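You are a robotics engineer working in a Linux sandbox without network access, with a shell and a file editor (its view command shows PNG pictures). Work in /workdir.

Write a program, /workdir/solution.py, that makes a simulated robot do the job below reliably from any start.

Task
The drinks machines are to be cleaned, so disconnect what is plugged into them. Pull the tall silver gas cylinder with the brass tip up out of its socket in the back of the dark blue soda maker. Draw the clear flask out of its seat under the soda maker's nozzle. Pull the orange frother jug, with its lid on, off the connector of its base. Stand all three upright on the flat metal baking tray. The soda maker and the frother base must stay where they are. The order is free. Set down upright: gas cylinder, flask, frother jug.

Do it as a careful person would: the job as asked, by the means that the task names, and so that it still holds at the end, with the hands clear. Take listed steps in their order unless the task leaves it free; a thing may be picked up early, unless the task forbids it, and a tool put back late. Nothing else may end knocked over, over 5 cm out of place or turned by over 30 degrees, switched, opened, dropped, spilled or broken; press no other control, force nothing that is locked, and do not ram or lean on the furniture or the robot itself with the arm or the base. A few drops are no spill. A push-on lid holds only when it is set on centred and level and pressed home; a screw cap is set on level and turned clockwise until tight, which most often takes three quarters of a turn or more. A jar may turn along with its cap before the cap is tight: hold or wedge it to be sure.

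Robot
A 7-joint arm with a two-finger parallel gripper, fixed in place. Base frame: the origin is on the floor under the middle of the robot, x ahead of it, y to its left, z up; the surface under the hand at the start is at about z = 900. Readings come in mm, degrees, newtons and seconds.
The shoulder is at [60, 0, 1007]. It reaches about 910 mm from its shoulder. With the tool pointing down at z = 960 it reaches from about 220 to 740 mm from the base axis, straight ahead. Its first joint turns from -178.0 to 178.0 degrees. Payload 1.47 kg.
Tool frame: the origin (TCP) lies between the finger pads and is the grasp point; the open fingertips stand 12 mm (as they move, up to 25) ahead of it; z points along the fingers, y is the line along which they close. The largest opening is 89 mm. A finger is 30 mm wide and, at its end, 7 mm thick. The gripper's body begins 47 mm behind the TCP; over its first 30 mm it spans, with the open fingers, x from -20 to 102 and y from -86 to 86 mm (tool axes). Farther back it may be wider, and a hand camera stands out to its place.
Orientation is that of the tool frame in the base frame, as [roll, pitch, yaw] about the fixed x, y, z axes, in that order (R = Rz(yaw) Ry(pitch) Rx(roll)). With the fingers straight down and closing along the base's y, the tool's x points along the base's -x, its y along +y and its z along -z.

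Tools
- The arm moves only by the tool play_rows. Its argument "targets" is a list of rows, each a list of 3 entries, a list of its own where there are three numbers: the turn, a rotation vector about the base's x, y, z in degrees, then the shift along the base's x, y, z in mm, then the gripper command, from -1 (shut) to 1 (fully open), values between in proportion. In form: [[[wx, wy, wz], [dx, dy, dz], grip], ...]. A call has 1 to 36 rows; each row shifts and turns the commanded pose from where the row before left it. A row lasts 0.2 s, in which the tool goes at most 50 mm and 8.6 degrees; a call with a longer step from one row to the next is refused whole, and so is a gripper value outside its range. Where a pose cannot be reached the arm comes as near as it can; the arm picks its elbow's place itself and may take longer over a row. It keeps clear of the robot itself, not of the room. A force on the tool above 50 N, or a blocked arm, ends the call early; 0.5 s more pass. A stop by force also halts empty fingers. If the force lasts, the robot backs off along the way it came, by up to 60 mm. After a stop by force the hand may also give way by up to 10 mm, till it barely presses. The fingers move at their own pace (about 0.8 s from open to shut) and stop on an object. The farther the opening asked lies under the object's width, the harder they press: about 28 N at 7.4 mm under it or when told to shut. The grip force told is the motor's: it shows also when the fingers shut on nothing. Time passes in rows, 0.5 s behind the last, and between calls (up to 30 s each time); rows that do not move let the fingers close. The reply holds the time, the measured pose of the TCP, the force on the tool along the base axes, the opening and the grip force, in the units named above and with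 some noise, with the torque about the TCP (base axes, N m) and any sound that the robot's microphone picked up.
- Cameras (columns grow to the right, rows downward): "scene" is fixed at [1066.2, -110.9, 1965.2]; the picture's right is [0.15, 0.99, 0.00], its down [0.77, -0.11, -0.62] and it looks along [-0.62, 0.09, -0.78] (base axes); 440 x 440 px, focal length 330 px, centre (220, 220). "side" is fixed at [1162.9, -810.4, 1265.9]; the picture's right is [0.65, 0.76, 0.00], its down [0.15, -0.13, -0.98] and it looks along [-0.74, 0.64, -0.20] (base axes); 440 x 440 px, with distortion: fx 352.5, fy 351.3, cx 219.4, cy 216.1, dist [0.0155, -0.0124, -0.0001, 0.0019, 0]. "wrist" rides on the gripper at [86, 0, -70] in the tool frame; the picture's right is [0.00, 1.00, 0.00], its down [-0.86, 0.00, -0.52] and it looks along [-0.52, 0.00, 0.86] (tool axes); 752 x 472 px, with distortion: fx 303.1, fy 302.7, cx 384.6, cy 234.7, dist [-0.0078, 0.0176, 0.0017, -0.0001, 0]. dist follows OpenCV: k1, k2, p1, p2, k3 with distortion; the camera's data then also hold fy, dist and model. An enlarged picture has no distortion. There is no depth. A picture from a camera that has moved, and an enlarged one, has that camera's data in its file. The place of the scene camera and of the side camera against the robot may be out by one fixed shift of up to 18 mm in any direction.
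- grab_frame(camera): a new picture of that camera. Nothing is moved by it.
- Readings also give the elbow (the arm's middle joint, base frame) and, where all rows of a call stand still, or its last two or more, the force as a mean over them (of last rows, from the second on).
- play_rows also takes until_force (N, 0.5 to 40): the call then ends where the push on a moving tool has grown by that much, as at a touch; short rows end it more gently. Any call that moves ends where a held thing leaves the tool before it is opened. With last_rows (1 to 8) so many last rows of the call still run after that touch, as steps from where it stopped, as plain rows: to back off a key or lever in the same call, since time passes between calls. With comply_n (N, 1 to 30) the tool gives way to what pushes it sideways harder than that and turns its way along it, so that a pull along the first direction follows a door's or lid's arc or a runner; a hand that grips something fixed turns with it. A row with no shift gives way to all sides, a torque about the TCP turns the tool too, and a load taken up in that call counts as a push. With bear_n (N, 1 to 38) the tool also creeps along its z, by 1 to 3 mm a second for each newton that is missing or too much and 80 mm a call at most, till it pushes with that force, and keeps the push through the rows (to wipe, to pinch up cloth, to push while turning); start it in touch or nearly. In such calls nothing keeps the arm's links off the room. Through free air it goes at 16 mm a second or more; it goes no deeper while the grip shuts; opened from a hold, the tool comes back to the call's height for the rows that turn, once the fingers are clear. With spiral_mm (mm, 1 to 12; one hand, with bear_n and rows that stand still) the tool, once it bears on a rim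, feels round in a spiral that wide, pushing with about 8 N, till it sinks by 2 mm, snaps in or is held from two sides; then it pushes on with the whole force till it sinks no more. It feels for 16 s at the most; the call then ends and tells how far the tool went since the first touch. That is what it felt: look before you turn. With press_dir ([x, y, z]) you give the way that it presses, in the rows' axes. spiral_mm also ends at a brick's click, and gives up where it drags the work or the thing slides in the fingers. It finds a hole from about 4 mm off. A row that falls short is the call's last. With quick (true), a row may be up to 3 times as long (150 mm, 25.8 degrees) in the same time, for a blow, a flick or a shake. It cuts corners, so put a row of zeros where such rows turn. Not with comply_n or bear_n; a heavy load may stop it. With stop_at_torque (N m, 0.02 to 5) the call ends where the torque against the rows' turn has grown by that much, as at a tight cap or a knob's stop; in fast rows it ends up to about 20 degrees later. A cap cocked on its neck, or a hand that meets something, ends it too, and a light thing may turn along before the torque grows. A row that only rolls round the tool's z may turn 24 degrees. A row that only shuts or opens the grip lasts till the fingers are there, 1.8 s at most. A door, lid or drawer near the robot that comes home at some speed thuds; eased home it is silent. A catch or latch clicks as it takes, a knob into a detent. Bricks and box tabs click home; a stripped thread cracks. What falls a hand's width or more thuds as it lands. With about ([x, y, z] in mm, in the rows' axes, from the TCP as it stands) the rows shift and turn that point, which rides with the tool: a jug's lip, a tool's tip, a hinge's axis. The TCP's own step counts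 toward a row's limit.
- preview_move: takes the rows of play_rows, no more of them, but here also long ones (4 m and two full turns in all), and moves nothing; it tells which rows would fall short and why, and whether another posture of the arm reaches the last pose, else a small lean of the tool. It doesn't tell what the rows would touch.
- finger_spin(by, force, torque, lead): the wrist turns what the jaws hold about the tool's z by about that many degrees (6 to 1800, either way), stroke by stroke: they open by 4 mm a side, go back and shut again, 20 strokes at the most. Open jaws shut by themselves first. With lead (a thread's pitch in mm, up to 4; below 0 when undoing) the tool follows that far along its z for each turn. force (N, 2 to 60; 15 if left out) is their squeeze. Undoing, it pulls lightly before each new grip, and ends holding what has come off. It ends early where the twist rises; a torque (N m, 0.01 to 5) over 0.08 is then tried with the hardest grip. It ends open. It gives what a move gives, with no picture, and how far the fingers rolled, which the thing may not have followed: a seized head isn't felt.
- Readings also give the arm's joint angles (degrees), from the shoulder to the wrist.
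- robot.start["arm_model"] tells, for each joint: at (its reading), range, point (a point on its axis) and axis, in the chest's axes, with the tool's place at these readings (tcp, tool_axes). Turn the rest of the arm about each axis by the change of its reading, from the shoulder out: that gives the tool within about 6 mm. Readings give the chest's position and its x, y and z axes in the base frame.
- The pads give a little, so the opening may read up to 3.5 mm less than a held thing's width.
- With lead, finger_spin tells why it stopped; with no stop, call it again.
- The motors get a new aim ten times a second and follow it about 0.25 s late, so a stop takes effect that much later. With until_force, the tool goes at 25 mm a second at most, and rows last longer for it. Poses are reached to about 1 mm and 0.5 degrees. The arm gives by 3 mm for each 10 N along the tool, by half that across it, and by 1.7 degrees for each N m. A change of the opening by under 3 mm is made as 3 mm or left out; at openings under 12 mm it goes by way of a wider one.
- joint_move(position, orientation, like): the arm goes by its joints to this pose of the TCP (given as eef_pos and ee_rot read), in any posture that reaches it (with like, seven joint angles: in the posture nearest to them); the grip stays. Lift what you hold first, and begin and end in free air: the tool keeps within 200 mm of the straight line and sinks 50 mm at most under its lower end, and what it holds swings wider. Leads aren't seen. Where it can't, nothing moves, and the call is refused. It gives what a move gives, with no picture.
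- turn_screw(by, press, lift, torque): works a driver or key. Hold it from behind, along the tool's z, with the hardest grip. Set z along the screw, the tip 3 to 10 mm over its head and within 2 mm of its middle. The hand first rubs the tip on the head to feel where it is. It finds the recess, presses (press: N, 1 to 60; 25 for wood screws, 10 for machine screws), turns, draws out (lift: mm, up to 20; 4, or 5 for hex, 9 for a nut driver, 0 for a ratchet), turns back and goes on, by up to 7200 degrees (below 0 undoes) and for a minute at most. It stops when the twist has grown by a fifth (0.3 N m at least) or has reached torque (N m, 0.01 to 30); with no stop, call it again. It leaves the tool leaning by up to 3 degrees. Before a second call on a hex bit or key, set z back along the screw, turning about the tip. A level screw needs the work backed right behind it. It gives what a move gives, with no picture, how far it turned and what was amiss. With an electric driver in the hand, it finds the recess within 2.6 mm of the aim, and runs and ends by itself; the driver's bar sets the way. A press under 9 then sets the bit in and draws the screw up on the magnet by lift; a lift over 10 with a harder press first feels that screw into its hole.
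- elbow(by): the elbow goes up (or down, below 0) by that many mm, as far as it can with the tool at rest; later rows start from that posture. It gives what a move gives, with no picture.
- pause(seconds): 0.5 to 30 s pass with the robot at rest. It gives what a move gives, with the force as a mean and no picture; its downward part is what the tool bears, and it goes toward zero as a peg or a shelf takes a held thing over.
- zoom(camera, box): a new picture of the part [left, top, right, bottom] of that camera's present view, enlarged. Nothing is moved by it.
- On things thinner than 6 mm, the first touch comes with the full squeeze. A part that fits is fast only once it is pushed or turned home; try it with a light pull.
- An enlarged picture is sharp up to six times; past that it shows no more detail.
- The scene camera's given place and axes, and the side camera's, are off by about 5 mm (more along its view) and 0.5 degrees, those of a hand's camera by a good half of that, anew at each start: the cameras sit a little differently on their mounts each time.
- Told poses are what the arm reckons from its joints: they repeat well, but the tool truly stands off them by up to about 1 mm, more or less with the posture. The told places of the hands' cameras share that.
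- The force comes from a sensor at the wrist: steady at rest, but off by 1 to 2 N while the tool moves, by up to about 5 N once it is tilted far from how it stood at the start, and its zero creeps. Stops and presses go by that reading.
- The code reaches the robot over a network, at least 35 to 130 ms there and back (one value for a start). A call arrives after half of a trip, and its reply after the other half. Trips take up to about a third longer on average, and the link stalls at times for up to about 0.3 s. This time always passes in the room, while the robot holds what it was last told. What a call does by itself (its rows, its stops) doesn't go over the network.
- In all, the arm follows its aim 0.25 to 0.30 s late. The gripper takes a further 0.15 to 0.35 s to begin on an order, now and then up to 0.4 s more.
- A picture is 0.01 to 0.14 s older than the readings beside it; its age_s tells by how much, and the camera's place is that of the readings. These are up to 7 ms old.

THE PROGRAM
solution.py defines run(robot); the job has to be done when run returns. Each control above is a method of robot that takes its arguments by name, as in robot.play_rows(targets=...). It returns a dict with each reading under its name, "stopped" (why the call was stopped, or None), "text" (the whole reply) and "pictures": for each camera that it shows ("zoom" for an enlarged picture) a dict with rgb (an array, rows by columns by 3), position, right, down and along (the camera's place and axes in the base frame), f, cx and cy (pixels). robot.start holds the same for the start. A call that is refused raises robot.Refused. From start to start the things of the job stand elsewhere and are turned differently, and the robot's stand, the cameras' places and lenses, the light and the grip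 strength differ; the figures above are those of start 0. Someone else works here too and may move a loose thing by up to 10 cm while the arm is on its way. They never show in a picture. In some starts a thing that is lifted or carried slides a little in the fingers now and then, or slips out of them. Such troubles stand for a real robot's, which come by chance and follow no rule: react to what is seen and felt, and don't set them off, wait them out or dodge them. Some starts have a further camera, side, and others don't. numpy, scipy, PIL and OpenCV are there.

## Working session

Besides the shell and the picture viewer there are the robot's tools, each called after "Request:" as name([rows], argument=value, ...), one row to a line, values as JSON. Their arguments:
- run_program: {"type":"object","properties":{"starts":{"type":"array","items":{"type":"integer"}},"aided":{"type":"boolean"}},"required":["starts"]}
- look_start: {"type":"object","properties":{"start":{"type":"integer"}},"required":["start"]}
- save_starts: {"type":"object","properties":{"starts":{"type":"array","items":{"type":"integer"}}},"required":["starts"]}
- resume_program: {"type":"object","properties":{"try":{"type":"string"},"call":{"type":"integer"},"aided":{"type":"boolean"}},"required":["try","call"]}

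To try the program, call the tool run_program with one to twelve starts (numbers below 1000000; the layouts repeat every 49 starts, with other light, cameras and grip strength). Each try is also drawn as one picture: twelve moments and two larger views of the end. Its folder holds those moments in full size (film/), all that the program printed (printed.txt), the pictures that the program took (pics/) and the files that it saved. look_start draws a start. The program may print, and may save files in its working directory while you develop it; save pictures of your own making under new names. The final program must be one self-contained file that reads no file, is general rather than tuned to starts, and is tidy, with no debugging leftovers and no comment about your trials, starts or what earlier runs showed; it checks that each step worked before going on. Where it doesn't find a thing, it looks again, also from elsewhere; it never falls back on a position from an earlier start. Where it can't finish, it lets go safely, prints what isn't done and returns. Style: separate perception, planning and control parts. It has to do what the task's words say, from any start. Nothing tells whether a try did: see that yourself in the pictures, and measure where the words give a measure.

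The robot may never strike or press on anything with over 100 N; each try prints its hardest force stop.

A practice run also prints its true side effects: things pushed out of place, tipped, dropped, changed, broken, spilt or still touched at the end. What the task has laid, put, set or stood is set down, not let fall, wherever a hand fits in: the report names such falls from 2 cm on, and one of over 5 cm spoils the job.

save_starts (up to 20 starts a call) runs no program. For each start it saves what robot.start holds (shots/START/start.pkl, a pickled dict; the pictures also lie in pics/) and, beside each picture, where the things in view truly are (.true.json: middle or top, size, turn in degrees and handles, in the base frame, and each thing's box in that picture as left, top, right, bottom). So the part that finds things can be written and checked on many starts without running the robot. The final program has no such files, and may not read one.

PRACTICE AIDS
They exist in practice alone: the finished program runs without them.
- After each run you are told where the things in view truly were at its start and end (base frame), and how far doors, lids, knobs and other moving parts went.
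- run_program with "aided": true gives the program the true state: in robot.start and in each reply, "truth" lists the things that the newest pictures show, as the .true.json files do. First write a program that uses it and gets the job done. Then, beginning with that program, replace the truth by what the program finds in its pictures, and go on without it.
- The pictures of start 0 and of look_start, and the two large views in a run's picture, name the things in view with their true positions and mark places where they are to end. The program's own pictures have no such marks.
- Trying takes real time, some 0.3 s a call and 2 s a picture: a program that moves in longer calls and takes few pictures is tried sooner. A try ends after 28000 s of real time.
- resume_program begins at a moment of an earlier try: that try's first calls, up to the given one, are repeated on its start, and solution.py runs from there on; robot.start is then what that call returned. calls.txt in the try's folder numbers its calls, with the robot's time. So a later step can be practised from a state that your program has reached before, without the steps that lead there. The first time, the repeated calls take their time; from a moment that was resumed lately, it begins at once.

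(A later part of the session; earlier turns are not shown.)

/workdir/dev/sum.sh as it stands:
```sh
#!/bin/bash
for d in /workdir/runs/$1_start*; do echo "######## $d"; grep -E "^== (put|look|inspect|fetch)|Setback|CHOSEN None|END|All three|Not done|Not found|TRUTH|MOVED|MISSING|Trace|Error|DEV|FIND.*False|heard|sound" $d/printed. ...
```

```bash
cd /workdir && python3 -c "
from PIL import Image
ims=[Image.open(f'runs/021_start22/pics/{n}_wrist.png') for n in ('015','018','021','025')]
W=Image.new('RGB',(752*2,472*2))
for i,m in enumerate(ims): W.paste(m,(752*(i%2),472*(i//2)))
W.save('dev/m1.png')"; cat dev/src/c_plan.py | sed -n 330,780p
```

```text
        moves = moves * part[:, None]
        kept = np.nonzero((move_length(moves) > 25) | (np.abs(moves[:, 6]) > 6))[0]
        self.paths += [self.paths[nodes[i]] + [moves[i]] for i in kept]
        self.roots += [self.roots[nodes[i]] for i in kept]
        self.costs = np.r_[self.costs, self.costs[nodes[kept]] + cost[kept] + STOP_COST]
        self.postures = np.vstack([self.postures, q[kept]])
        return np.arange(len(self.paths) - len(kept), len(self.paths))


class Router:
    """Finds straight tool moves and elbow swings to one of several goals, with two trees grown toward each other.

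    The goal's legs must be possible from where the way ends; `leg_space` judges the arm's part in them.
    """

    BATCH = 48

    def __init__(self, space, leg_space, rng, upright=False):
        self.arm, self.space, self.leg_space, self.rng, self.upright = space.arm, space, leg_space, rng, upright

    def judge(self, start, paths, goals):
        """The cost of each path (a list of moves) with its goal's legs; infinite where one can't be made."""
        moves = np.zeros((len(paths), max(map(len, paths)), 7))
        for row, path in zip(moves, paths):
            row[:len(path)] = np.reshape(path, (-1, 7))
        q, cost = self.space.follow(np.tile(start, (len(paths), 1)), moves, MARGIN)
        cost += [goal.cost + STOP_COST * len(path) for goal, path in zip(goals, paths)]
        made = np.nonzero(np.isfinite(cost))[0]
        if len(made):
            cost[made] += 0.5 * self.leg_space.follow(q[made], np.array([goals[i].legs for i in made]), LEG_MARGIN)[1]
        return cost

    def _wander(self, tree, other):
        """Grows a tree toward random postures, most of them on the way to the other tree."""
        count, rng = self.BATCH, self.rng
        here = tree.postures[rng.integers(len(tree.postures), size=count)]
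        mix = rng.uniform(0.2, 1, (count, 1))
        targets = (1 - mix) * here + mix * other.postures[other.nearest(here)[0]]
        targets += rng.normal(0, 60, (count, 7)) * rng.random((count, 1))
        targets[::5] = rng.uniform(self.arm.low, self.arm.high, targets[::5].shape)
        nodes, gaps = tree.nearest(np.clip(targets, self.arm.low, self.arm.high))
        q = tree.postures[nodes]
        step = (targets - q) * np.minimum(1, rng.uniform(30, 100, count) / (gaps + 1))[:, None]
        moves = move_between(*self.arm.tool(q), *self.arm.tool(q + step))
        if self.upright:
            moves[:, 3:5] = 0
        swings = moves[1::6]
        swings[:] = 0
        swings[:, 6] = rng.uniform(-150, 150, len(swings))
        return tree.grow(self.space, nodes, moves, MARGIN + 6)

    def _join(self, ahead, behind, a, b):
        """Whole paths through those pairs of nodes that a move and an elbow swing link: (path, root of behind)."""
        there = behind.postures[b]
        moves = move_between(*self.arm.tool(ahead.postures[a]), *self.arm.tool(there))
        q, part, _ = self.space.sweep(ahead.postures[a], moves, MARGIN)
        swings = np.zeros_like(moves)
        swings[:, 6] = (self.arm.elbow(there)[0] - self.arm.elbow(q)[0]) * (part == 1)
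        swung, made, _ = self.space.sweep(q, swings, MARGIN)
        joins = []
        for i in np.nonzero(part == 1)[0]:
            rest = [-move for move in behind.paths[b[i]][::-1]]
            for posture, swing in ((q[i], []), (swung[i], [swings[i] * made[i]])):
                if np.abs(posture - there[i]).max() < 45 and all(abs(s[6]) > 6 for s in swing):
                    joins.append((ahead.paths[a[i]] + [moves[i]] + swing + rest, behind.roots[b[i]]))
        return joins

    def _vary(self, start, path):
        """The path with a stop or a swing left out, or with its stops shifted a little."""
        rng, stops = self.rng, [[*self.arm.pose(start), 0.0]]
        for move in path:
            if move[6]:
                stops[-1][2] += move[6]
            else:
                stops.append([stops[-1][0] + move[:3], turn(move[3:6]) @ stops[-1][1], 0.0])
        if len(stops) > 2 and rng.random() < 0.6:
            first = rng.integers(1, len(stops) - 1)
            del stops[first:min(first + rng.geometric(0.6), len(stops) - 1)]
        size = rng.random() ** 2
        for i, stop in enumerate(stops):
            stop[2] *= rng.choice([0, 1, rng.uniform(0.6, 1.4)], p=[0.2, 0.6, 0.2])
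            if 0 < i < len(stops) - 1 and rng.random() < 0.5:
                stop[0] = stop[0] + rng.normal(0, 50 * size, 3)
                stop[1] = turn(rng.normal(0, 18 * size, 3) * (UP if self.upright else 1)) @ stop[1]
        path = []
        for stop, after in zip(stops, stops[1:] + [None]):
            path += [np.r_[np.zeros(6), stop[2]]] if abs(stop[2]) > 6 else []
            path += [move_between(*stop[:2], *after[:2])] if after else []
        return path

    def _polish(self, start, path, goal, cost):
        idle = 0
        for _ in range(14):
            if idle == 2 or len(path) == 1:
                break
            paths = [self._vary(start, path) for _ in range(self.BATCH)]
            costs = self.judge(start, paths, [goal] * len(paths))
            idle = 0 if costs.min() < cost - 8 else idle + 1
            if costs.min() < cost:
                path, cost = paths[np.argmin(costs)], costs.min()
        return path, cost

    def route(self, start, goals, rounds=50):
        """The goal chosen, the moves to it and their cost, or None."""
        if not goals:
            return None
        behind = Tree([goal.posture for goal in goals], [goal.cost + goal.leg_cost for goal in goals])
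        ahead, best, spare = Tree([start], [0.0]), (np.inf, None, None), 2
        a, b = np.zeros(self.BATCH, int), self.rng.integers(len(goals), size=self.BATCH)
        for _ in range(rounds):
            joins = self._join(ahead, behind, a, b)
            if joins:
                costs = self.judge(start, [path for path, _ in joins], [goals[root] for _, root in joins])
                path, root = joins[np.argmin(costs)]
                best = min(best, (costs.min(), path, goals[root]), key=lambda way: way[0])
            if np.isfinite(best[0]):
                spare -= 1
                if spare < 0 or len(best[1]) == 1:
                    break
            new_a, new_b = self._wander(ahead, behind), self._wander(behind, ahead)
            a = np.r_[0, new_a, ahead.nearest(behind.postures[new_b])[0]]
            b = np.r_[behind.nearest(ahead.postures[np.r_[0, new_a]])[0], new_b]
        return (best[2], *self._polish(start, best[1], best[2], best[0])) if np.isfinite(best[0]) else None


# A pose to work at: the fingers' opening there, the hold, the thing as it then stands, and how much this choice is disliked.
Work = namedtuple("Work", "pos rot opening hold thing cost")
# A posture in free room, the legs from it in to the work and out again, and their costs.
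Goal = namedtuple("Goal", "posture legs cost leg_cost work")
# One half of a visit: the hand with its load (at the work, and in free room), the things about, and the move that takes it off the work.
Side = namedtuple("Side", "hand free_hand things first")
# A pose on the way; with a rise, a swing of the elbow at that pose.
Stop = namedtuple("Stop", "pos rot rise")
# The stops through free room and those of the legs, the work, the last posture and the cost.
Plan = namedtuple("Plan", "way legs work end cost")
LEGS_IN = 3


def stops_of(pos, rot, moves):
    stops = []
    for move in moves:
        pos, rot = pos + move[:3], turn(move[3:6]) @ rot
        stops.append(Stop(pos, rot, move[6]))
    return stops


def moves_through(pos, rot, stops):
    moves = np.zeros((len(stops), 7))
    for move, stop in zip(moves, stops):
        if stop.rise:
            move[6] = stop.rise
        else:
            move[:], pos, rot = move_between(pos, rot, stop.pos, stop.rot), stop.pos, stop.rot
    return moves


def following(pose, before, now):
    """A stop or work that was planned for a thing at one place, for the thing at another."""
    return pose._replace(pos=now.place(before.local(pose.pos)), rot=turn(UP * (now.yaw - before.yaw)) @ pose.rot)


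class Planner:
    """Turns poses to work at into goals, with the low and tight moves that lead in to them and out again."""

    SLACK, BATCH, FAILED, PATIENCE = 8.0, 64, 1e4, 3

    def __init__(self, arm, rng):
        self.arm, self.rng = arm, rng
        self.variety, self.blocks, self.good_ways = 1.0, [], deque(maxlen=16)

    def free_space(self, things, hand):
        obstacles = prisms_of(things) + self.blocks + CLUTTER
        return Space(self.arm, obstacles, obstacles, hand)

    def leg_space(self, things, hand, for_hand=True):
        obstacles = prisms_of(things) + self.blocks
        return Space(self.arm, obstacles + CLUTTER[:1], obstacles if for_hand else [], hand, self.SLACK)

    def postures(self, poses, space, margin, seeds=30):
        """Random postures that reach the poses with room to spare, the pose of each, and its room."""
        which = np.repeat(np.arange(len(poses)), seeds)
        pos, rot = (np.array([pose[k] for pose in poses])[which] for k in (0, 1))
        q, good = self.arm.solve(self.rng.uniform(self.arm.low, self.arm.high, (len(which), 7)), pos, rot, 25)
        good &= self.arm.play(q) > 0
        q, which = q[good], which[good]
        room = np.concatenate([space.clearance(part) for part in np.array_split(q, 1 + len(q) // 200)])
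        return q[room > margin], which[room > margin], room[room > margin]

    def looks(self, target, distances, things, others, hand, shunned):
        """Goals from which the hand camera has a free view of the target past the others, away from shunned places."""
        rng, obstacles, poses = self.rng, prisms_of(others) + ROBOT_STAND, []
        for _ in range(400):
            dip, camera_up, distance = rng.uniform(25, 70), rng.random() < 0.6, rng.uniform(*distances)
            azimuth = bearing(target - self.arm.points[0]) + rng.uniform(-75, 75)
            rot = tool_axes(azimuth, dip + CAMERA_DIP * (-1 if camera_up else 1), camera_up)
            eye = target - distance * rot @ [-np.sin(np.radians(CAMERA_DIP)), 0, np.cos(np.radians(CAMERA_DIP))]
            pos = eye - rot @ CAMERA_PLACE
            if (self.arm.stretch(pos, rot) < 630 and all(np.linalg.norm(eye - place) > 120 for place in shunned)
                    and prism_distance(np.linspace(eye, target, 20)[:-3], obstacles).min() > 40):
                poses.append((pos, rot, 0.3 * (distance - distances[0])))
        if not poses:
            return []
        q, which, room = self.postures(poses[:90], self.free_space(things, hand), MARGIN + 20, 8)
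        return [Goal(posture, np.zeros((0, 7)), poses[i][2] + 2 * max(0, 70 - free), 0, None) for posture, i, free in zip(q, which, room)]

    def escape(self, q, space):
        """The shift that gains the most room from a tight place."""
        ways = self.rng.normal(size=(150, 3))
        ways *= 15 / np.linalg.norm(ways, axis=1, keepdims=True)
        postures, rooms = np.tile(q, (len(ways), 1)), []
        for _ in range(5):
            postures = space.sweep(postures, np.pad(ways, ((0, 0), (0, 4))), np.inf)[0]
            rooms.append(space.clearance(postures))
        best = np.argmax(np.sum(rooms, axis=0))
        return self.arm.pose(postures[best])[0] - self.arm.pose(q)[0]

    def random_ways(self, q, hand):
        """For each posture a level move and a steep one that takes the hand up above the clutter: (n, 2, 7)."""
        rng, count, (pos, rot) = self.rng, len(q), self.arm.tool(q)
        ways, inward = np.zeros((count, 2, 7)), bearing(self.arm.points[0] - pos)
        way = np.where(rng.random(count) < 0.4, bearing(-rot[:, :, 2]) + rng.normal(0, 25, count), inward + rng.uniform(-150, 150, count))
        reach = rng.uniform(20, 180, count) * (rng.random(count) < 0.7)
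        to_radial = wrapped(inward + 180 - bearing(rot[:, :, 2])) * (np.abs(rot[:, 2, 2]) < 0.8)
        lowest = (pos[:, None, 2] + rot[:, 2] @ hand[:, :3].T - hand[:, 3]).min(axis=1)
        rise = np.maximum(0, CLUTTER[0][7] + MARGIN + rng.uniform(8, 130, count) - lowest)
        drift = rise * rng.uniform(0, 1.2, count) * (rng.random(count) < 0.7)
        ways[:, 0, :3] = heading(way) * reach[:, None]
        ways[:, 0, 5] = np.clip(to_radial * rng.uniform(-0.3, 0.8, count), -reach / 2, reach / 2) * (rng.random(count) < 0.7)
        ways[:, 1, :3] = heading(inward + rng.normal(0, 45, count)) * drift[:, None] + UP * rise[:, None]
        ways[:, 1, 5] = np.clip(to_radial * rng.uniform(-0.2, 0.6, count), -rise / 2, rise / 2) * (rng.random(count) < 0.6)
        return ways

    def ways_out(self, q, side):
        """From each posture a way to free room: its legs (n, 3, 7), end posture and cost, which is infinite where none is found.

        After the side's first move random ways are tried, then, as long as that helps, ways near those that did best.
        """
        rng, space, free = self.rng, self.leg_space(side.things, side.hand), self.free_space(side.things, side.free_hand)
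        legs, costs = np.zeros((len(q), 3, 7)), np.full(len(q), np.inf)
        legs[:, 0, :3] = side.first
        off, first_costs = space.follow(q, legs[:, :1], LEG_MARGIN)
        able, ends, tried, idle = np.nonzero(np.isfinite(first_costs))[0], off.copy(), [], 0
        which = rng.choice(able, self.BATCH if len(able) else 0)
        ways = self.random_ways(off[which], side.free_hand)
        ways[:len(self.good_ways)] = np.reshape(self.good_ways, (-1, 2, 7))[:len(ways)]
        while len(able) and idle <= self.variety and len(tried) < 8 * self.BATCH:
            middle, level_part, level_cost = space.sweep(off[which], ways[:, 0], LEG_MARGIN + 1)
            end, steep_part, steep_cost = space.sweep(middle, ways[:, 1], LEG_MARGIN + 1)
            made = ways * np.column_stack([level_part, steep_part])[..., None]
            reach, drift = np.linalg.norm(made[..., :2], axis=2).T
            lack = MARGIN + 3 - free.clearance(end)
            scores = np.where(lack > 0, self.FAILED + 5 * lack - reach, level_cost + steep_cost + 0.3 * reach + 0.1 * drift)
            for i, way, posture, score in zip(which, made, end, scores):
                if score < min(costs[i], self.FAILED / 2):
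                    legs[i, 1:], ends[i], costs[i] = way, posture, score
            if scores.min() < 60:
                break
            idle += bool(tried) and scores.min() > tried[0][0] - 10
            tried = sorted(tried + list(zip(scores, which, ways)), key=lambda entry: entry[0])
            _, which, ways = map(np.array, zip(*(tried[k] for k in rng.integers(6, size=self.BATCH))))
            which = np.where(rng.random(self.BATCH) < 0.3, rng.choice(able, self.BATCH), which)
            ways += rng.normal(0, [[30, 30, 0, 0, 0, 12, 0], [30, 30, 20, 0, 0, 10, 0]], ways.shape) * rng.random((self.BATCH, 2, 1))
        if np.isfinite(costs).any():
            self.good_ways.append(legs[np.argmin(costs), 1:])
        return legs, ends, costs

    def visits(self, works, sides, things, wanted=7):
        """Goals at the best of the works; `sides` gives a work's way in (backward) and its way out."""
        works = sorted(works, key=lambda work: work.cost + self.variety * self.rng.uniform(0, 60))[:120]
        if not works:
            return []
        q, which, room = self.postures(works, self.leg_space(things, hand_spheres(40), for_hand=False), LEG_MARGIN + 1, 40)
        order = {i: works[i].cost + 6 * max(0, 40 - room[which == i].max()) + self.variety * self.rng.uniform(0, 30) for i in set(which)}
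        goals, served = [], 0
        for i in (sorted(order, key=order.get) * 2)[:45]:
            mine = q[which == i][np.argsort(-np.minimum(room[which == i], 30), kind="stable")[:8]]
            way_in, way_out = sides(works[i])
            legs_out, _, cost_out = self.ways_out(mine, way_out)
            made = np.isfinite(cost_out)
            if not made.any():
                continue
            legs_in, starts, cost_in = self.ways_out(mine[made], way_in)
            for start, a, b, cost in zip(starts, legs_in, legs_out[made], cost_in + cost_out[made]):
                if np.isfinite(cost):
                    goals.append(Goal(start, np.vstack([-a[::-1], b]), works[i].cost + 0.2 * cost, 0.3 * cost, works[i]))
            served += np.isfinite(cost_in).any()
            if served == wanted:
                break
        return goals

    def plan(self, q, goals, things, hand, upright=False):
        """The way from a posture to the best of the goals, or None."""
        router = Router(self.free_space(things, hand), self.leg_space(things, hand, for_hand=False), self.rng, upright)
        found = router.route(q, goals)
        if not found:
            return None
        goal, moves, cost = found
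        stops = stops_of(*self.arm.pose(q), [*moves, *goal.legs])
        end = router.space.follow(q, np.array([[*moves, *goal.legs]]), -np.inf)[0][0]
        return Plan(stops[:len(moves)], stops[len(moves):], goal.work, end, cost)

    def still_free(self, q, plan, things, hand):
        """Whether the rest of a plan can be made from this posture, with a little leeway on the margins."""
        moves = moves_through(*self.arm.pose(q), plan.way + plan.legs)[None]
        q, way_cost = self.free_space(things, hand).follow(q, moves[:, :len(plan.way)], MARGIN, 5)
        leg_cost = self.leg_space(things, hand, for_hand=False).follow(q, moves[:, len(plan.way):], LEG_MARGIN, 4)[1]
        return np.isfinite(way_cost + leg_cost)[0]

    def picks(self, q, thing, hold, others):
        """Plans, each with another grasp, to take a thing by a hold and bring it out into free room."""
        things, works = others + [thing], grasps(self.arm, thing, hold, others, self.blocks)
        goals = self.visits(works, lambda work: (open_side(work, things), lifting_side(work, others)), others)
        while plan := self.plan(q, goals, things, hand_spheres(max(fit[1] for fit in hold.fits))):
            yield plan
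            goals = [goal for goal in goals if goal.work is not plan.work]

    def carry(self, q, grasp, tray, others):
        """A plan to stand the held thing on the tray, keeping it upright all the way."""
        works = [work for spot, cost in tray_spots(self.arm, tray, grasp.thing, others)
                 for work in settings(self.arm, grasp, spot, cost, prisms_of(others) + self.blocks)]
        goals = self.visits(works, lambda work: (lowering_side(work, others), open_side(work, others + [work.thing])), others)
        return self.plan(q, goals, others, loaded_hand(grasp), upright=True)

    def transfer(self, q, thing, tray, others):
        """Plans to pick a thing up and to carry it to the tray: the best of a few, by the safest hold that allows any."""
        for hold, _ in product(HOLDS[thing.name], range(self.PATIENCE)):
            pairs = [(pick, carry) for pick in islice(self.picks(q, thing, hold, others), 3) if (carry := self.carry(pick.end, pick.work, tray, others))]
            if pairs:
                return min(pairs, key=lambda pair: pair[0].cost + 2 * pair[1].cost)
        return None


def hand_room(hand, places, rot, obstacles):
    """The least clearance of the hand's spheres with the tool at any of these places."""
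    centres = hand[:, :3] @ rot.T + np.reshape(places, (-1, 1, 3))
    return (prism_distance(centres, obstacles).min(axis=2) - hand[:, 3]).min()


# A way to hold a thing: the point in its frame and its width there, how far the fingers must draw back to be clear of it,
# how far it may slide down in them, the azimuths of the fingers in its frame, their pitches with the camera up and with it
# down (the best first), and fits: how far the point lies ahead of the TCP, the opening, and how much that is disliked.
Hold = namedtuple("Hold", "point width back sag azimuths pitches_up pitches_down fits")
ALL_ROUND = range(0, 360, 5)
ACROSS_THE_HANDLE = [side * (90 + skew) for skew in np.arange(-5, 31, 2.5) for side in (-1, 1)]
JUG_HANDLE = Hold((81.5, 0, 78), 12, 42, 30, ACROSS_THE_HANDLE, (34, 32, 36, 40), (), ((0, 24, 0), (4, 26, 45), (8, 28, 100), (13, 28, 180)))
FLASK_BODY = Hold((0, 0, 100), 79, 40, 55, ALL_ROUND, (10, 14, 5), (20, 15), ((4, 88.5, 0), (8, 88.5, 20)))
FLASK_NECK = Hold((0, 0, 203), 42, 32, 25, ALL_ROUND, (0, 5, -5, 10), (5, 15, 22), ((7, 62, 0), (13, 54, 20)))
CYLINDER_BODY = Hold((0, 0, 150), 60, 40, 105, ALL_ROUND, (15, 8, 22, 0, -10), (20, 10, 0, 30), ((4, 76, 0), (9, 70, 20)))
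CYLINDER_TIP = Hold((0, 0, 288), 23, 35, 30, ALL_ROUND, (20, 35, 5, 50, 65, 80), (20, 35, 5, 50, 65, 80), ((6, 44, 0), (15, 34, 20)))
# The holds of each thing, those that bear the most sliding first.
HOLDS = {"frother jug": [JUG_HANDLE, JUG_HANDLE._replace(pitches_up=(20, 27, 45, 50), pitches_down=(30, 40, 50))],
         "flask": [FLASK_BODY, FLASK_BODY._replace(point=(0, 0, 116), sag=40), FLASK_NECK],
         "gas cylinder": [CYLINDER_BODY, CYLINDER_BODY._replace(point=(0, 0, 195), sag=60), CYLINDER_TIP]}
HOVER = 20.0
# The lift that frees each thing from its seat, and about what it weighs.
LIFTS = {"frother jug": 25, "flask": 15, "gas cylinder": 62}
WEIGHTS = {"frother jug": 4.0, "flask": 1.3, "gas cylinder": 9.5}


def grasps(arm, thing, hold, others, blocks):
    """The poses from which the open hand fits round the thing, and the shut one can lift it."""
    fixed, own, shut, works = prisms_of(others) + blocks, prisms_of([thing]), hand_spheres(hold.width), []
    tilts = [(pitch, camera_up, 8 * rank + 40 * (not camera_up))
             for camera_up, pitches in ((True, hold.pitches_up), (False, hold.pitches_down)) for rank, pitch in enumerate(pitches)]
    for ahead, opening, cost in hold.fits:
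        hand = hand_spheres(opening)
        for azimuth, (pitch, camera_up, dislike) in product(hold.azimuths, tilts):
            rot = tool_axes(thing.yaw + azimuth, pitch, camera_up)
            pos = thing.place(hold.point) - ahead * rot[:, 2]
            stretch = arm.stretch(pos, rot)
            if stretch < 647:
                room = hand_room(hand, [pos - back * rot[:, 2] for back in (0, 10, 20, 35)], rot, fixed + own)
                lifted = hand_room(shut, [pos + LIFTS[thing.name] * UP], rot, fixed)
                lever = abs(hold.point[0] * np.cos(np.radians(azimuth)))
                if room > 1.2 and lifted > 2.5:
                    works.append(Work(pos, rot, opening, hold, thing,
                                      cost + dislike + 2 * lever + 12 * max(0, 10 - min(room, lifted)) + max(0, stretch - 600)))
    return works


def loaded_hand(work, sagged=True):
    """The spheres of the hand and its load, with or without room for the load to slide down."""
    load = load_spheres(work.thing, work.pos, work.rot)
    slid = [load[0] - np.r_[share * work.hold.sag * work.rot[2], 0] for share in (0.5, 1) if sagged]
    return np.vstack([hand_spheres(work.hold.width), load, *slid])


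def open_side(work, things):
    hand = hand_spheres(work.opening)
    return Side(hand, hand, things, -work.hold.back * work.rot[:, 2])


def lifting_side(work, others):
    return Side(loaded_hand(work, sagged=False), loaded_hand(work), others, UP * LIFTS[work.thing.name])


def lowering_side(work, others):
    return Side(loaded_hand(work), loaded_hand(work), others, UP * (work.hold.sag + HOVER))


# The socket rail that the frother is plugged into, and room for what stands behind and beside the machines, from the frother base.
ROUND_THE_FROTHER = [prism(-175, 412, 0, 31, 500, 0, 0, TABLE + 114), prism(455, 480, 0, 300, 500, 53, 0, TABLE + 145),
                     prism(610, 275, 0, 300, 500, 125, 0, TABLE + 170), prism(360, 665, 0, 500, 500, 0, 0, TABLE + 160),
                     prism(430, -830, 0, 300, 300, 0, 0, TABLE + 100), prism(560, -300, 0, 300, 300, 0, 0, TABLE + 130)]


def far_corner(arm, tray):
    """The signs of the tray's own axes that lead away from the robot."""
    return -np.sign(tray.local(arm.points[0])[:2])


def surroundings(arm, things, sought=()):
    """Blocks that bound the clearings in which the hand may go low, and cover the counter while a tall thing is unfound."""
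    unfound = [thing for thing in sought if thing.name not in things and thing.name not in SEATS]
    blocks = [prism(1290, 0, 0, 1000, 2000, 0, 0, max(part[7] for part in prisms_of(unfound)))] if unfound else []
    if tray := things.get("tray"):
        u, v = far_corner(arm, tray) * (TRAY_HALF + 330)
        blocks += [prism(*tray.place([u, 0, 0])[:2], tray.yaw, 300, 600, 0, 0, TABLE + 110),
                   prism(*tray.place([0, v, 0])[:2], tray.yaw, 600, 300, 0, 0, TABLE + 35)]
    if base := things.get("frother base"):
        blocks += [block + prism(base.x, base.y, 0, 0, 0, 0, 0, 0) for block in ROUND_THE_FROTHER]
    return blocks


def floor_left(tray, thing):
    """How far the foot of a thing is from the edge of the tray's floor, across and along the tray."""
    return TRAY_HALF - np.abs(tray.local(thing.origin)[:2]) - foot_radius(thing)


def tray_spots(arm, tray, thing, others):
    """Places on the tray with their costs. It is filled from its far end, so that the arm never reaches past a tall thing."""
    standing = [other for other in others if other.name in HOLDS and floor_left(tray, other).min() > 0]
    slot = far_corner(arm, tray) * ((-20, 112), (25, -12), (-50, -105))[len(standing)]
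    half = floor_left(tray, replace(thing, x=tray.x, y=tray.y)) - 22
    for local in half * np.array(list(product(np.linspace(-1, 1, 5), np.linspace(-1, 1, 9)))):
        spot = tray.place([*local, TRAY_FLOOR])
        yield spot, np.linalg.norm(local - slot) + sum(3 * max(0, 135 - np.linalg.norm(other.origin - spot)) for other in standing)


def settings(arm, grasp, spot, cost, obstacles):
    """The poses at which the held thing stands on the spot, turned any way."""
    hand, works = loaded_hand(grasp), []
    for spin in range(-180, 180, 10):
        thing = grasp.thing.moved(spot - grasp.thing.origin, spin)
        pos, rot = following(grasp, grasp.thing, thing)[:2]
        stretch = arm.stretch(pos, rot)
        if stretch < 635 and (room := hand_room(hand, [pos, pos + grasp.hold.sag * UP], rot, obstacles)) > 12:
            works.append(grasp._replace(pos=pos, rot=rot, thing=thing, cost=cost + 3 * max(0, 40 - room) + max(0, stretch - 580)))
    return works
```

View /workdir/dev/m1.png

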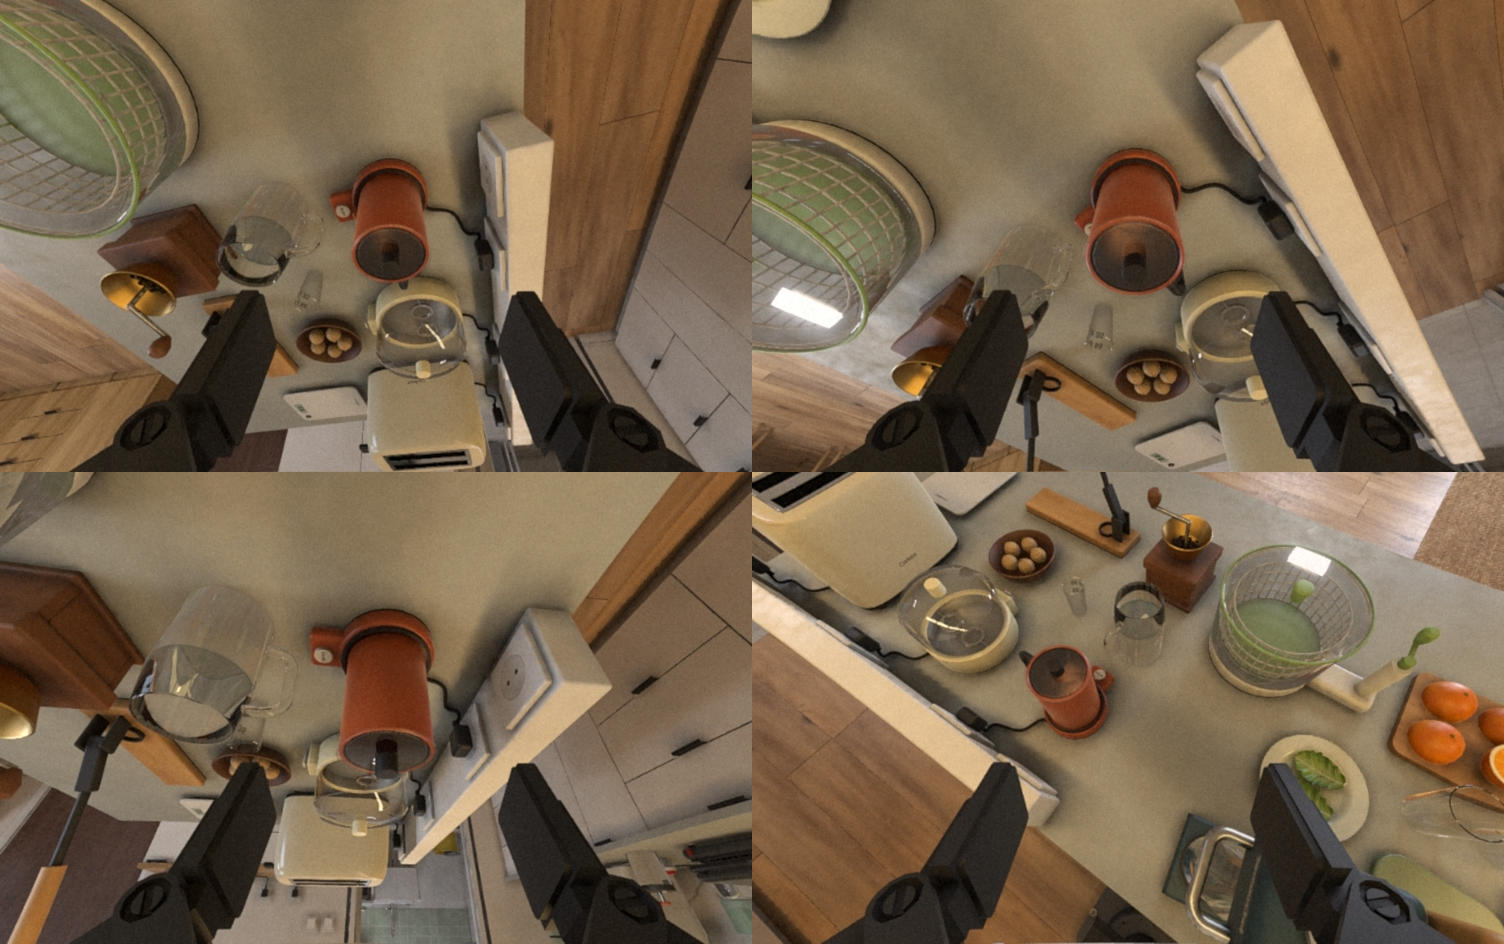

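```bash
cd /workdir && dev/sum.sh 021 100 | cut -c1-800; cat dev/fake.py; cat dev/both.sh
```

```text
######## /workdir/runs/021_start10
i:tray;i:frother base;F:frother jug;F:flask;   DEV 51mm part1.0 dq [-8, 7, -2, 1, 9, -9, -3] q0 [31.7, -38.2, -9.7, 125.6, 49.0, 29.0, -57.6] mv;F:gas cylinder;i:tray;All three things stand on the tray.;END 1055s;
 [ 14. -59. -22.] tilt 0 yaw 92; [ 9. -1.  6.] tilt 0 yaw -26; [3. 0. 2.] tilt 0 yaw 85;
######## /workdir/runs/021_start15
i:tray;i:frother base;i:frother base;F:frother jug;i:soda maker;F:flask;   DEV 38mm part1.0 dq [-9, 1, 0, 1, 4, -5, -5] q0 [68.6, -58.1, -5.8, 115.6, -18.7, 90.6, 7.5] mv [;   DEV 25mm part1.0 dq [5, 0, -2, 0, -2, 4, 1] q0 [76.9, -5.1, 16.1, 115.0, -57.1, 121.0, 124.4] mv;F:gas cylinder;i:tray;All three things stand on the tray.;END 1198s;
 [ 13. -59. -22.] tilt 8 yaw 96; [ 4. -0.  7.] tilt 0 yaw -149; [ 8.  1. -8.] tilt 2 yaw 135;
######## /workdir/runs/021_start19
i:frother base;i:frother base;i:frother base;F:frother jug;Setback: the planned way is no longer free.;F:frother jug;i:soda maker;i:soda maker;i:soda maker;F:flask;F:gas cylinder;i:tray;All three things stand on the tray.;END 1503s;
 [ 13. -59. -18.] tilt 4 yaw 98; [ 1. -0.  6.] tilt 1 yaw -119; [  4.   0. -10.] tilt 3 yaw 63;
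######## /workdir/runs/021_start21
i:tray;i:frother base;i:frother base;F:frother jug;i:soda maker;i:soda maker;F:flask;   DEV 30mm part1.0 dq [-11, -2, 9, 1, 7, -4, -5] q0 [49.9, -31.4, 21.5, 137.3, -37.9, 33.5, 110.5];Setback: the planned way is no longer free.;F:flask;== put_back;Setback: the flask hasn't come off its seat.;i:soda maker;i:soda maker;i:soda maker;F:gas cylinder;   DEV 37mm part1.0 dq [7, -1, 0, -1, -8, 2, 6] q0 [79.2, -104.8, -7.5, 153.6, -40.4, 68.4, 30.5] mv;Setback: the planned way is no longer free.;F:gas cylinder;   DEV 29mm part1.0 dq [5, -1, 0, 0, -6, 0, 5] q0 [57.7, -101.8, -9.9, 155.4, -21.4, 58.1, 14.2] mv;F:flask;i:tray;All three things stand on the tray.;END 1753s;
 [ 23. -55. -26.] tilt 14 yaw 109; [ 4.  0. -3.] tilt 1 yaw 81; [  9.  -0. -95.] tilt 1 yaw -167;
######## /workdir/runs/021_start22
i:tray;i:frother base;Setback: the planned way is no longer free.;i:frother base;i:frother base;i:frother base;== look_around;F:flask;   DEV 26mm part1.0 dq [-5, -2, -3, -1, 4, 4, -4] q0 [-118.1, -73.7, 7.8, 78.1, 68.9, 159.4, -8.9] m;F:gas cylinder;i:frother base;   DEV 26mm part1.0 dq [-10, 3, 3, -1, 4, 5, -3] q0 [15.7, -24.0, -23.4, 78.1, 67.1, 157.0, -91.1] m;F:frother jug;  CHOSEN None 58s;Setback: no way found to bring the frother jug to the tray.;F:frother jug;  CHOSEN None 84s;Setback: no way found to bring the frother jug to the tray.;F:frother jug;  CHOSEN None 74s;Setback: no way found to bring the frother jug to the tray.;F:frother jug;  CHOSEN None 43s;Setback: no way found to bring the frother jug to the tray.;F:frother jug;  CHOSEN None 44s;Setback: no way found to bring the
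 [ 2. -0.  7.] tilt 0 yaw -37; [ 7. -0.  3.] tilt 0 yaw 143;
######## /workdir/runs/021_start24
i:tray;i:frother base;   DEV 31mm part1.0 dq [-8, 4, -6, 1, 12, -5, -2] q0 [19.2, -12.5, -66.4, 49.1, -23.6, 89.2, 41.2] m;i:frother base;F:frother jug;i:soda maker;F:flask;F:gas cylinder;i:tray;All three things stand on the tray.;END 1185s;
 [ 17. -59. -26.] tilt 6 yaw 93; [ 6. -2.  6.] tilt 1 yaw -85; [  7.  -0. -12.] tilt 2 yaw 135;
######## /workdir/runs/021_start25
i:tray;i:frother base;F:frother jug;i:soda maker;i:soda maker;F:flask;F:gas cylinder;i:tray;All three things stand on the tray.;END 1095s;
 [ 17. -57. -19.] tilt 9 yaw 104; [9. 1. 6.] tilt 0 yaw -155; [5. 1. 1.] tilt 0 yaw 120;
######## /workdir/runs/021_start26
i:frother base;i:frother base;F:frother jug;F:flask;F:gas cylinder;   TRUTH gas cylinder [465.0, -282.0, 1058.0] 63.0 -> [474.0, -276.0, 1057.0] 63.0 tilt 1;   TRUTH gas cylinder [474.0, -276.0, 1057.0] 63.0 -> [471.0, -279.0, 1057.0] 63.0 tilt 1;i:tray;All three things stand on the tray.;END 1131s;
 [ 12. -58. -15.] tilt 4 yaw 102; [ 4. -0.  6.] tilt 0 yaw -47; [  4.  -0. -14.] tilt 7 yaw 63;
######## /workdir/runs/021_start27
i:tray;i:frother base;i:frother base;F:frother jug;i:soda maker;i:soda maker;F:flask;   DEV 39mm part1.0 dq [9, -1, -3, 0, -3, 7, 1] q0 [82.4, -57.6, -10.0, 143.3, -85.9, 147.2, 98.5] m;Setback: the planned way is no longer free.;   DEV 30mm part1.0 dq [-4, 5, -3, -1, 7, -3, 5] q0 [79.1, -57.2, -8.8, 143.4, -84.9, 144.5, 98.3] m;F:gas cylinder;i:tray;All three things stand on the tray.;END 1238s;
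 [ 12. -59. -16.] tilt 1 yaw 99; [ 5. -1.  6.] tilt 0 yaw -149; [ 4. -1.  1.] tilt 0 yaw 120;
######## /workdir/runs/021_start28
i:tray;i:frother base;i:frother base;F:frother jug;i:soda maker;F:flask;   DEV 23mm part1.0 dq [8, 2, -6, 0, -4, 1, 4] q0 [-78.1, 74.5, 153.0, 146.1, -32.8, 62.8, 7.4] mv [;Setback: the planned way is no longer free.;F:gas cylinder;   DEV 79mm part1.0 dq [-16, -11, -24, -1, 40, 14, -2] q0 [-118.9, -34.1, 44.8, 40.2, 99.3, 57.7, -6;Setback: the planned way is no longer free.;F:gas cylinder;i:tray;All three things stand on the tray.;END 1633s;
 [ 12. -59. -17.] tilt 1 yaw 97; [ 3. -1.  7.] tilt 0 yaw -101; [10.  0. -1.] tilt 0 yaw 130;
######## /workdir/runs/021_start29
i:tray;i:frother base;i:frother base;F:frother jug;F:flask;F:gas cylinder;Setback: the planned way is no longer free.;F:gas cylinder;Setback: the planned way is no longer free.;F:gas cylinder;i:tray;All three things stand on the tray.;END 1550s;
 [ 12. -59. -15.] tilt 0 yaw 99; [4. 0. 6.] tilt 0 yaw -25; [ 3. -0.  1.] tilt 0 yaw 110;
######## /workdir/runs/021_start5
i:tray;i:frother base;i:frother base;F:frother jug;F:flask;F:gas cylinder;i:tray;All three things stand on the tray.;END 1102s;
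 [ 13. -59. -20.] tilt 7 yaw 99; [ 5. -0. -4.] tilt 4 yaw -109; [  9.   1. -44.] tilt 0 yaw 145;
"""Kinematic stand-in robot with a truth-fed tracker: tests plans and control logic offline."""
import sys,os,time; sys.path.insert(0,'/workdir/dev')
import lib
exec(open('/workdir/dev/data.py').read());exec(open('/workdir/dev/src/d_ctl.py').read())
def hidden(B):
    ox,oy=B['frother base'].x-510,B['frother base'].y-500;p=B['citrus press'];t=B['tray']
    return [prism(820+ox,275+oy,0,0,0,125,900,1080),prism(680+ox,483+oy,0,10,0,55,900,1050),prism(335+ox,900+oy,0,30,485,0,900,1013),prism(385+ox,610+oy,0,25,25,0,900,990),
      prism(520+ox,770+oy,0,0,0,100,900,1060),prism(680+ox,-120+oy,0,0,50,38,900,995),prism(620+ox,85+oy,0,0,0,88,900,920),prism(t.x,t.y,t.yaw,135,195,0,880,900)]
class Fake:
    class Refused(Exception): pass
    def __init__(s,i):
        st=lib.start(i);s.start={**st,'pictures':{}};s.arm=Arm(st);s.q=np.array(st['joint angles']);s.w=st['gripper_width'];s.t=0;s.job=None
        s.B=bodies(lib.truth(i));s.hid=hidden(s.B);s.sp=Space(s.arm,[],[],hand_spheres(40));s.rng=np.random.default_rng(i);s.reset()
        s.start['eef_pos'],s.start['ee_rot']=s.reply()['eef_pos'],s.reply()['ee_rot']
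    def reset(s): s.held=0;s.dist=0;s.mh=99;s.mk=99
    def reply(s,stopped=None):
        pos,rot=s.arm.pose(s.q);L=s.job and s.job.load;f=0
        if L:
            foot=L.grasp.thing.foot+pos[2]-L.grasp.pos[2];f=-WEIGHTS[L.name]+4*max(0,903-foot)
        return {'joint angles':s.q,'eef_pos':pos,'ee_rot':Rotation.from_matrix(rot).as_euler('xyz',degrees=True),'ft_force':[0,0,f],'gripper_width':s.w,'stopped':stopped}
    def tick(s,t,d=0):
        s.t+=t
        if s.job.load: s.held+=t;s.dist+=d
    def do(s,mv):
        J=s.job;hand=loaded_hand(J.load.grasp,False) if J.load else hand_spheres(s.w);n=1 if mv[6] else int(move_length(mv)//25)+1
        A=Space(s.arm,s.hid,s.hid,hand);K=Space(s.arm,prisms_of(J.obstacles()),[],hand)
        for k in range(n):
            q,part,_=s.sp.sweep(s.q,mv/n,-999,10)
            if part[0]<1 and not mv[6]: q=s.arm.solve(s.q,s.arm.pose(s.q)[0]+mv[:3]/n,turn(mv[3:6]/n)@s.arm.pose(s.q)[1],8)[0]
            s.q=q[0];s.mk=min(s.mk,K.clearance(s.q)[0])
            if not(J.load and s.reply()['ft_force'][2]>-99 and J.load.grasp.thing.foot+s.arm.pose(s.q)[0][2]-J.load.grasp.pos[2]<925): 
                c=A.clearance(s.q)[0]
                if c<s.mh:
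                    s.mh=c;s.who=''
                    if c<15: k=np.argmin([Space(s.arm,[h],[h],hand).clearance(s.q)[0] for h in s.hid]);s.who=f'({"spinner glassjug rail plug bowl glasses plate tray".split()[k]},{"arm" if Space(s.arm,[s.hid[k]],[],hand).clearance(s.q)[0]<c+.1 else "hand"},{"L" if J.load else ""}{s.arm.pose(s.q)[0].round().astype(int).tolist()})'
        pos,rot=s.arm.pose(s.q);s.q=s.arm.solve(s.q+s.rng.normal(0,0.4,7)*(move_length(mv)>60),pos,rot)[0][0]
    def play_rows(s,targets,until_force=None):
        mv=np.r_[np.sum([r[1] for r in targets],axis=0),np.sum([r[0] for r in targets],axis=0),0].astype(float);g=targets[-1][2];stopped=None;L=s.job.load
        if not mv.any(): s.w=(g+1)*44.5 if g>-1 else s.job._grasp.hold.width
        else:
            if L and until_force and mv[2]<0:
                room=L.grasp.thing.foot+s.arm.pose(s.q)[0][2]-L.grasp.pos[2]-903
                if -mv[2]>room: mv*=room/-mv[2];stopped='force'
            s.do(mv)
        s.tick(0.7+max(0.2*len(targets),np.linalg.norm(mv[:3])/25 if until_force else 0),np.linalg.norm(mv[:3]));return s.reply(stopped)
    def elbow(s,by): s.do(np.r_[np.zeros(6),by-np.sign(by)*s.rng.uniform(0,min(6,abs(by)/2))]);s.tick(2.5);return s.reply()
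    def pause(s,seconds): s.tick(1.1);return s.reply()
class J(Job):
    def search(s,views):
        s.driver.robot.job=s;s.sought=[];s.tracker.handle_rating=1
        for b in s.driver.robot.B.values(): s.tracker.put(b,0.5,0.3);s.tracker.close_views[b.name]=0 if os.environ.get('LOOK') else 2
        s.take_in([])
    def watch(s,cameras=0):
        s.driver.robot.tick(2)
        for n in s.tracker.things: s.tracker.close_views[n]+=np.linalg.norm(s.tracker.things[n].origin-s.driver.pos)<520
        return []
    def grip(s,g): s._grasp=g;super().grip(g)
    def fetch(s,n):
        s.driver.robot.reset();s._t=time.time();super().fetch(n);s._p=time.time()-s._t
    def deliver(s):
        L=s.load;r=s.driver.robot;t=time.time();super().deliver();w=L.grasp
        if not s.load: print(f'| {L.name[-4:]} z{w.hold.point[2]} o{w.opening} rel{wrapped(bearing(w.rot[:,2])-w.thing.yaw):.0f} p{np.degrees(np.arcsin(-w.rot[2,2])):.0f}{"" if w.rot[2,0]>0 else "dn"} {r.held:.0f}s {r.dist:.0f}mm h{r.mh:.0f}{r.who} k{r.mk:.0f} [{s._p:.0f}+{time.time()-t:.0f}]',end=' ')
_tr=Planner.transfer
def tr(s,*a):
    r=_tr(s,*a)
    if r: print(f'<{r[0].cost:.0f}+{r[1].cost:.0f}>')
    return r
Planner.transfer=tr
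_sf=Planner.still_free
def sf(s,q,plan,things,hand):
    r=_sf(s,q,plan,things,hand)
    if not r:
        mv=moves_through(*s.arm.pose(q),plan.way+plan.legs);F=s.free_space(things,hand);L=s.leg_space(things,hand,False)
        for k,m in enumerate(mv):
            if not m.any(): continue
            sp,mg=(F,MARGIN) if k<len(plan.way) else (L,LEG_MARGIN);q0=q;q,part,_=sp.sweep(q,m,mg,4.5)
            if part[0]<1: print(f'\n   NF move {k}/{len(plan.way)} {m.round().astype(int).tolist()} part {part[0]} room {sp.clearance(q0)[0]:.1f}->{sp.clearance(q)[0]:.1f} free-part {sp.sweep(q0,m,-99)[1][0]} q{q[0].round().astype(int).tolist()} gain {s.arm.elbow(q)[2][0]:.2f}\n');break
    return r
Planner.still_free=sf
import builtins
def print(*a,**k): builtins.print(*[str(x).replace('All three things stand on the tray.','OK').replace('the planned way is no longer free','NF') for x in a],end=' ',flush=True)
if __name__=='__main__':
    for i in map(int,sys.argv[1:]):
        print(f'{i:2d}');J(Fake(i)).run();builtins.print()
#!/bin/bash
# both.sh script ids... : runs on two cores
export OMP_NUM_THREADS=1 OPENBLAS_NUM_THREADS=1
s=$1; shift; a=(); b=(); k=0
for i in "$@"; do if ((k++%2)); then b+=($i); else a+=($i); fi; done
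timeout 560 python3 $s "${a[@]}" > /tmp/a.txt 2>&1 &
timeout 560 python3 $s "${b[@]}" > /tmp/b.txt 2>&1; wait
cat /tmp/a.txt /tmp/b.txt
```

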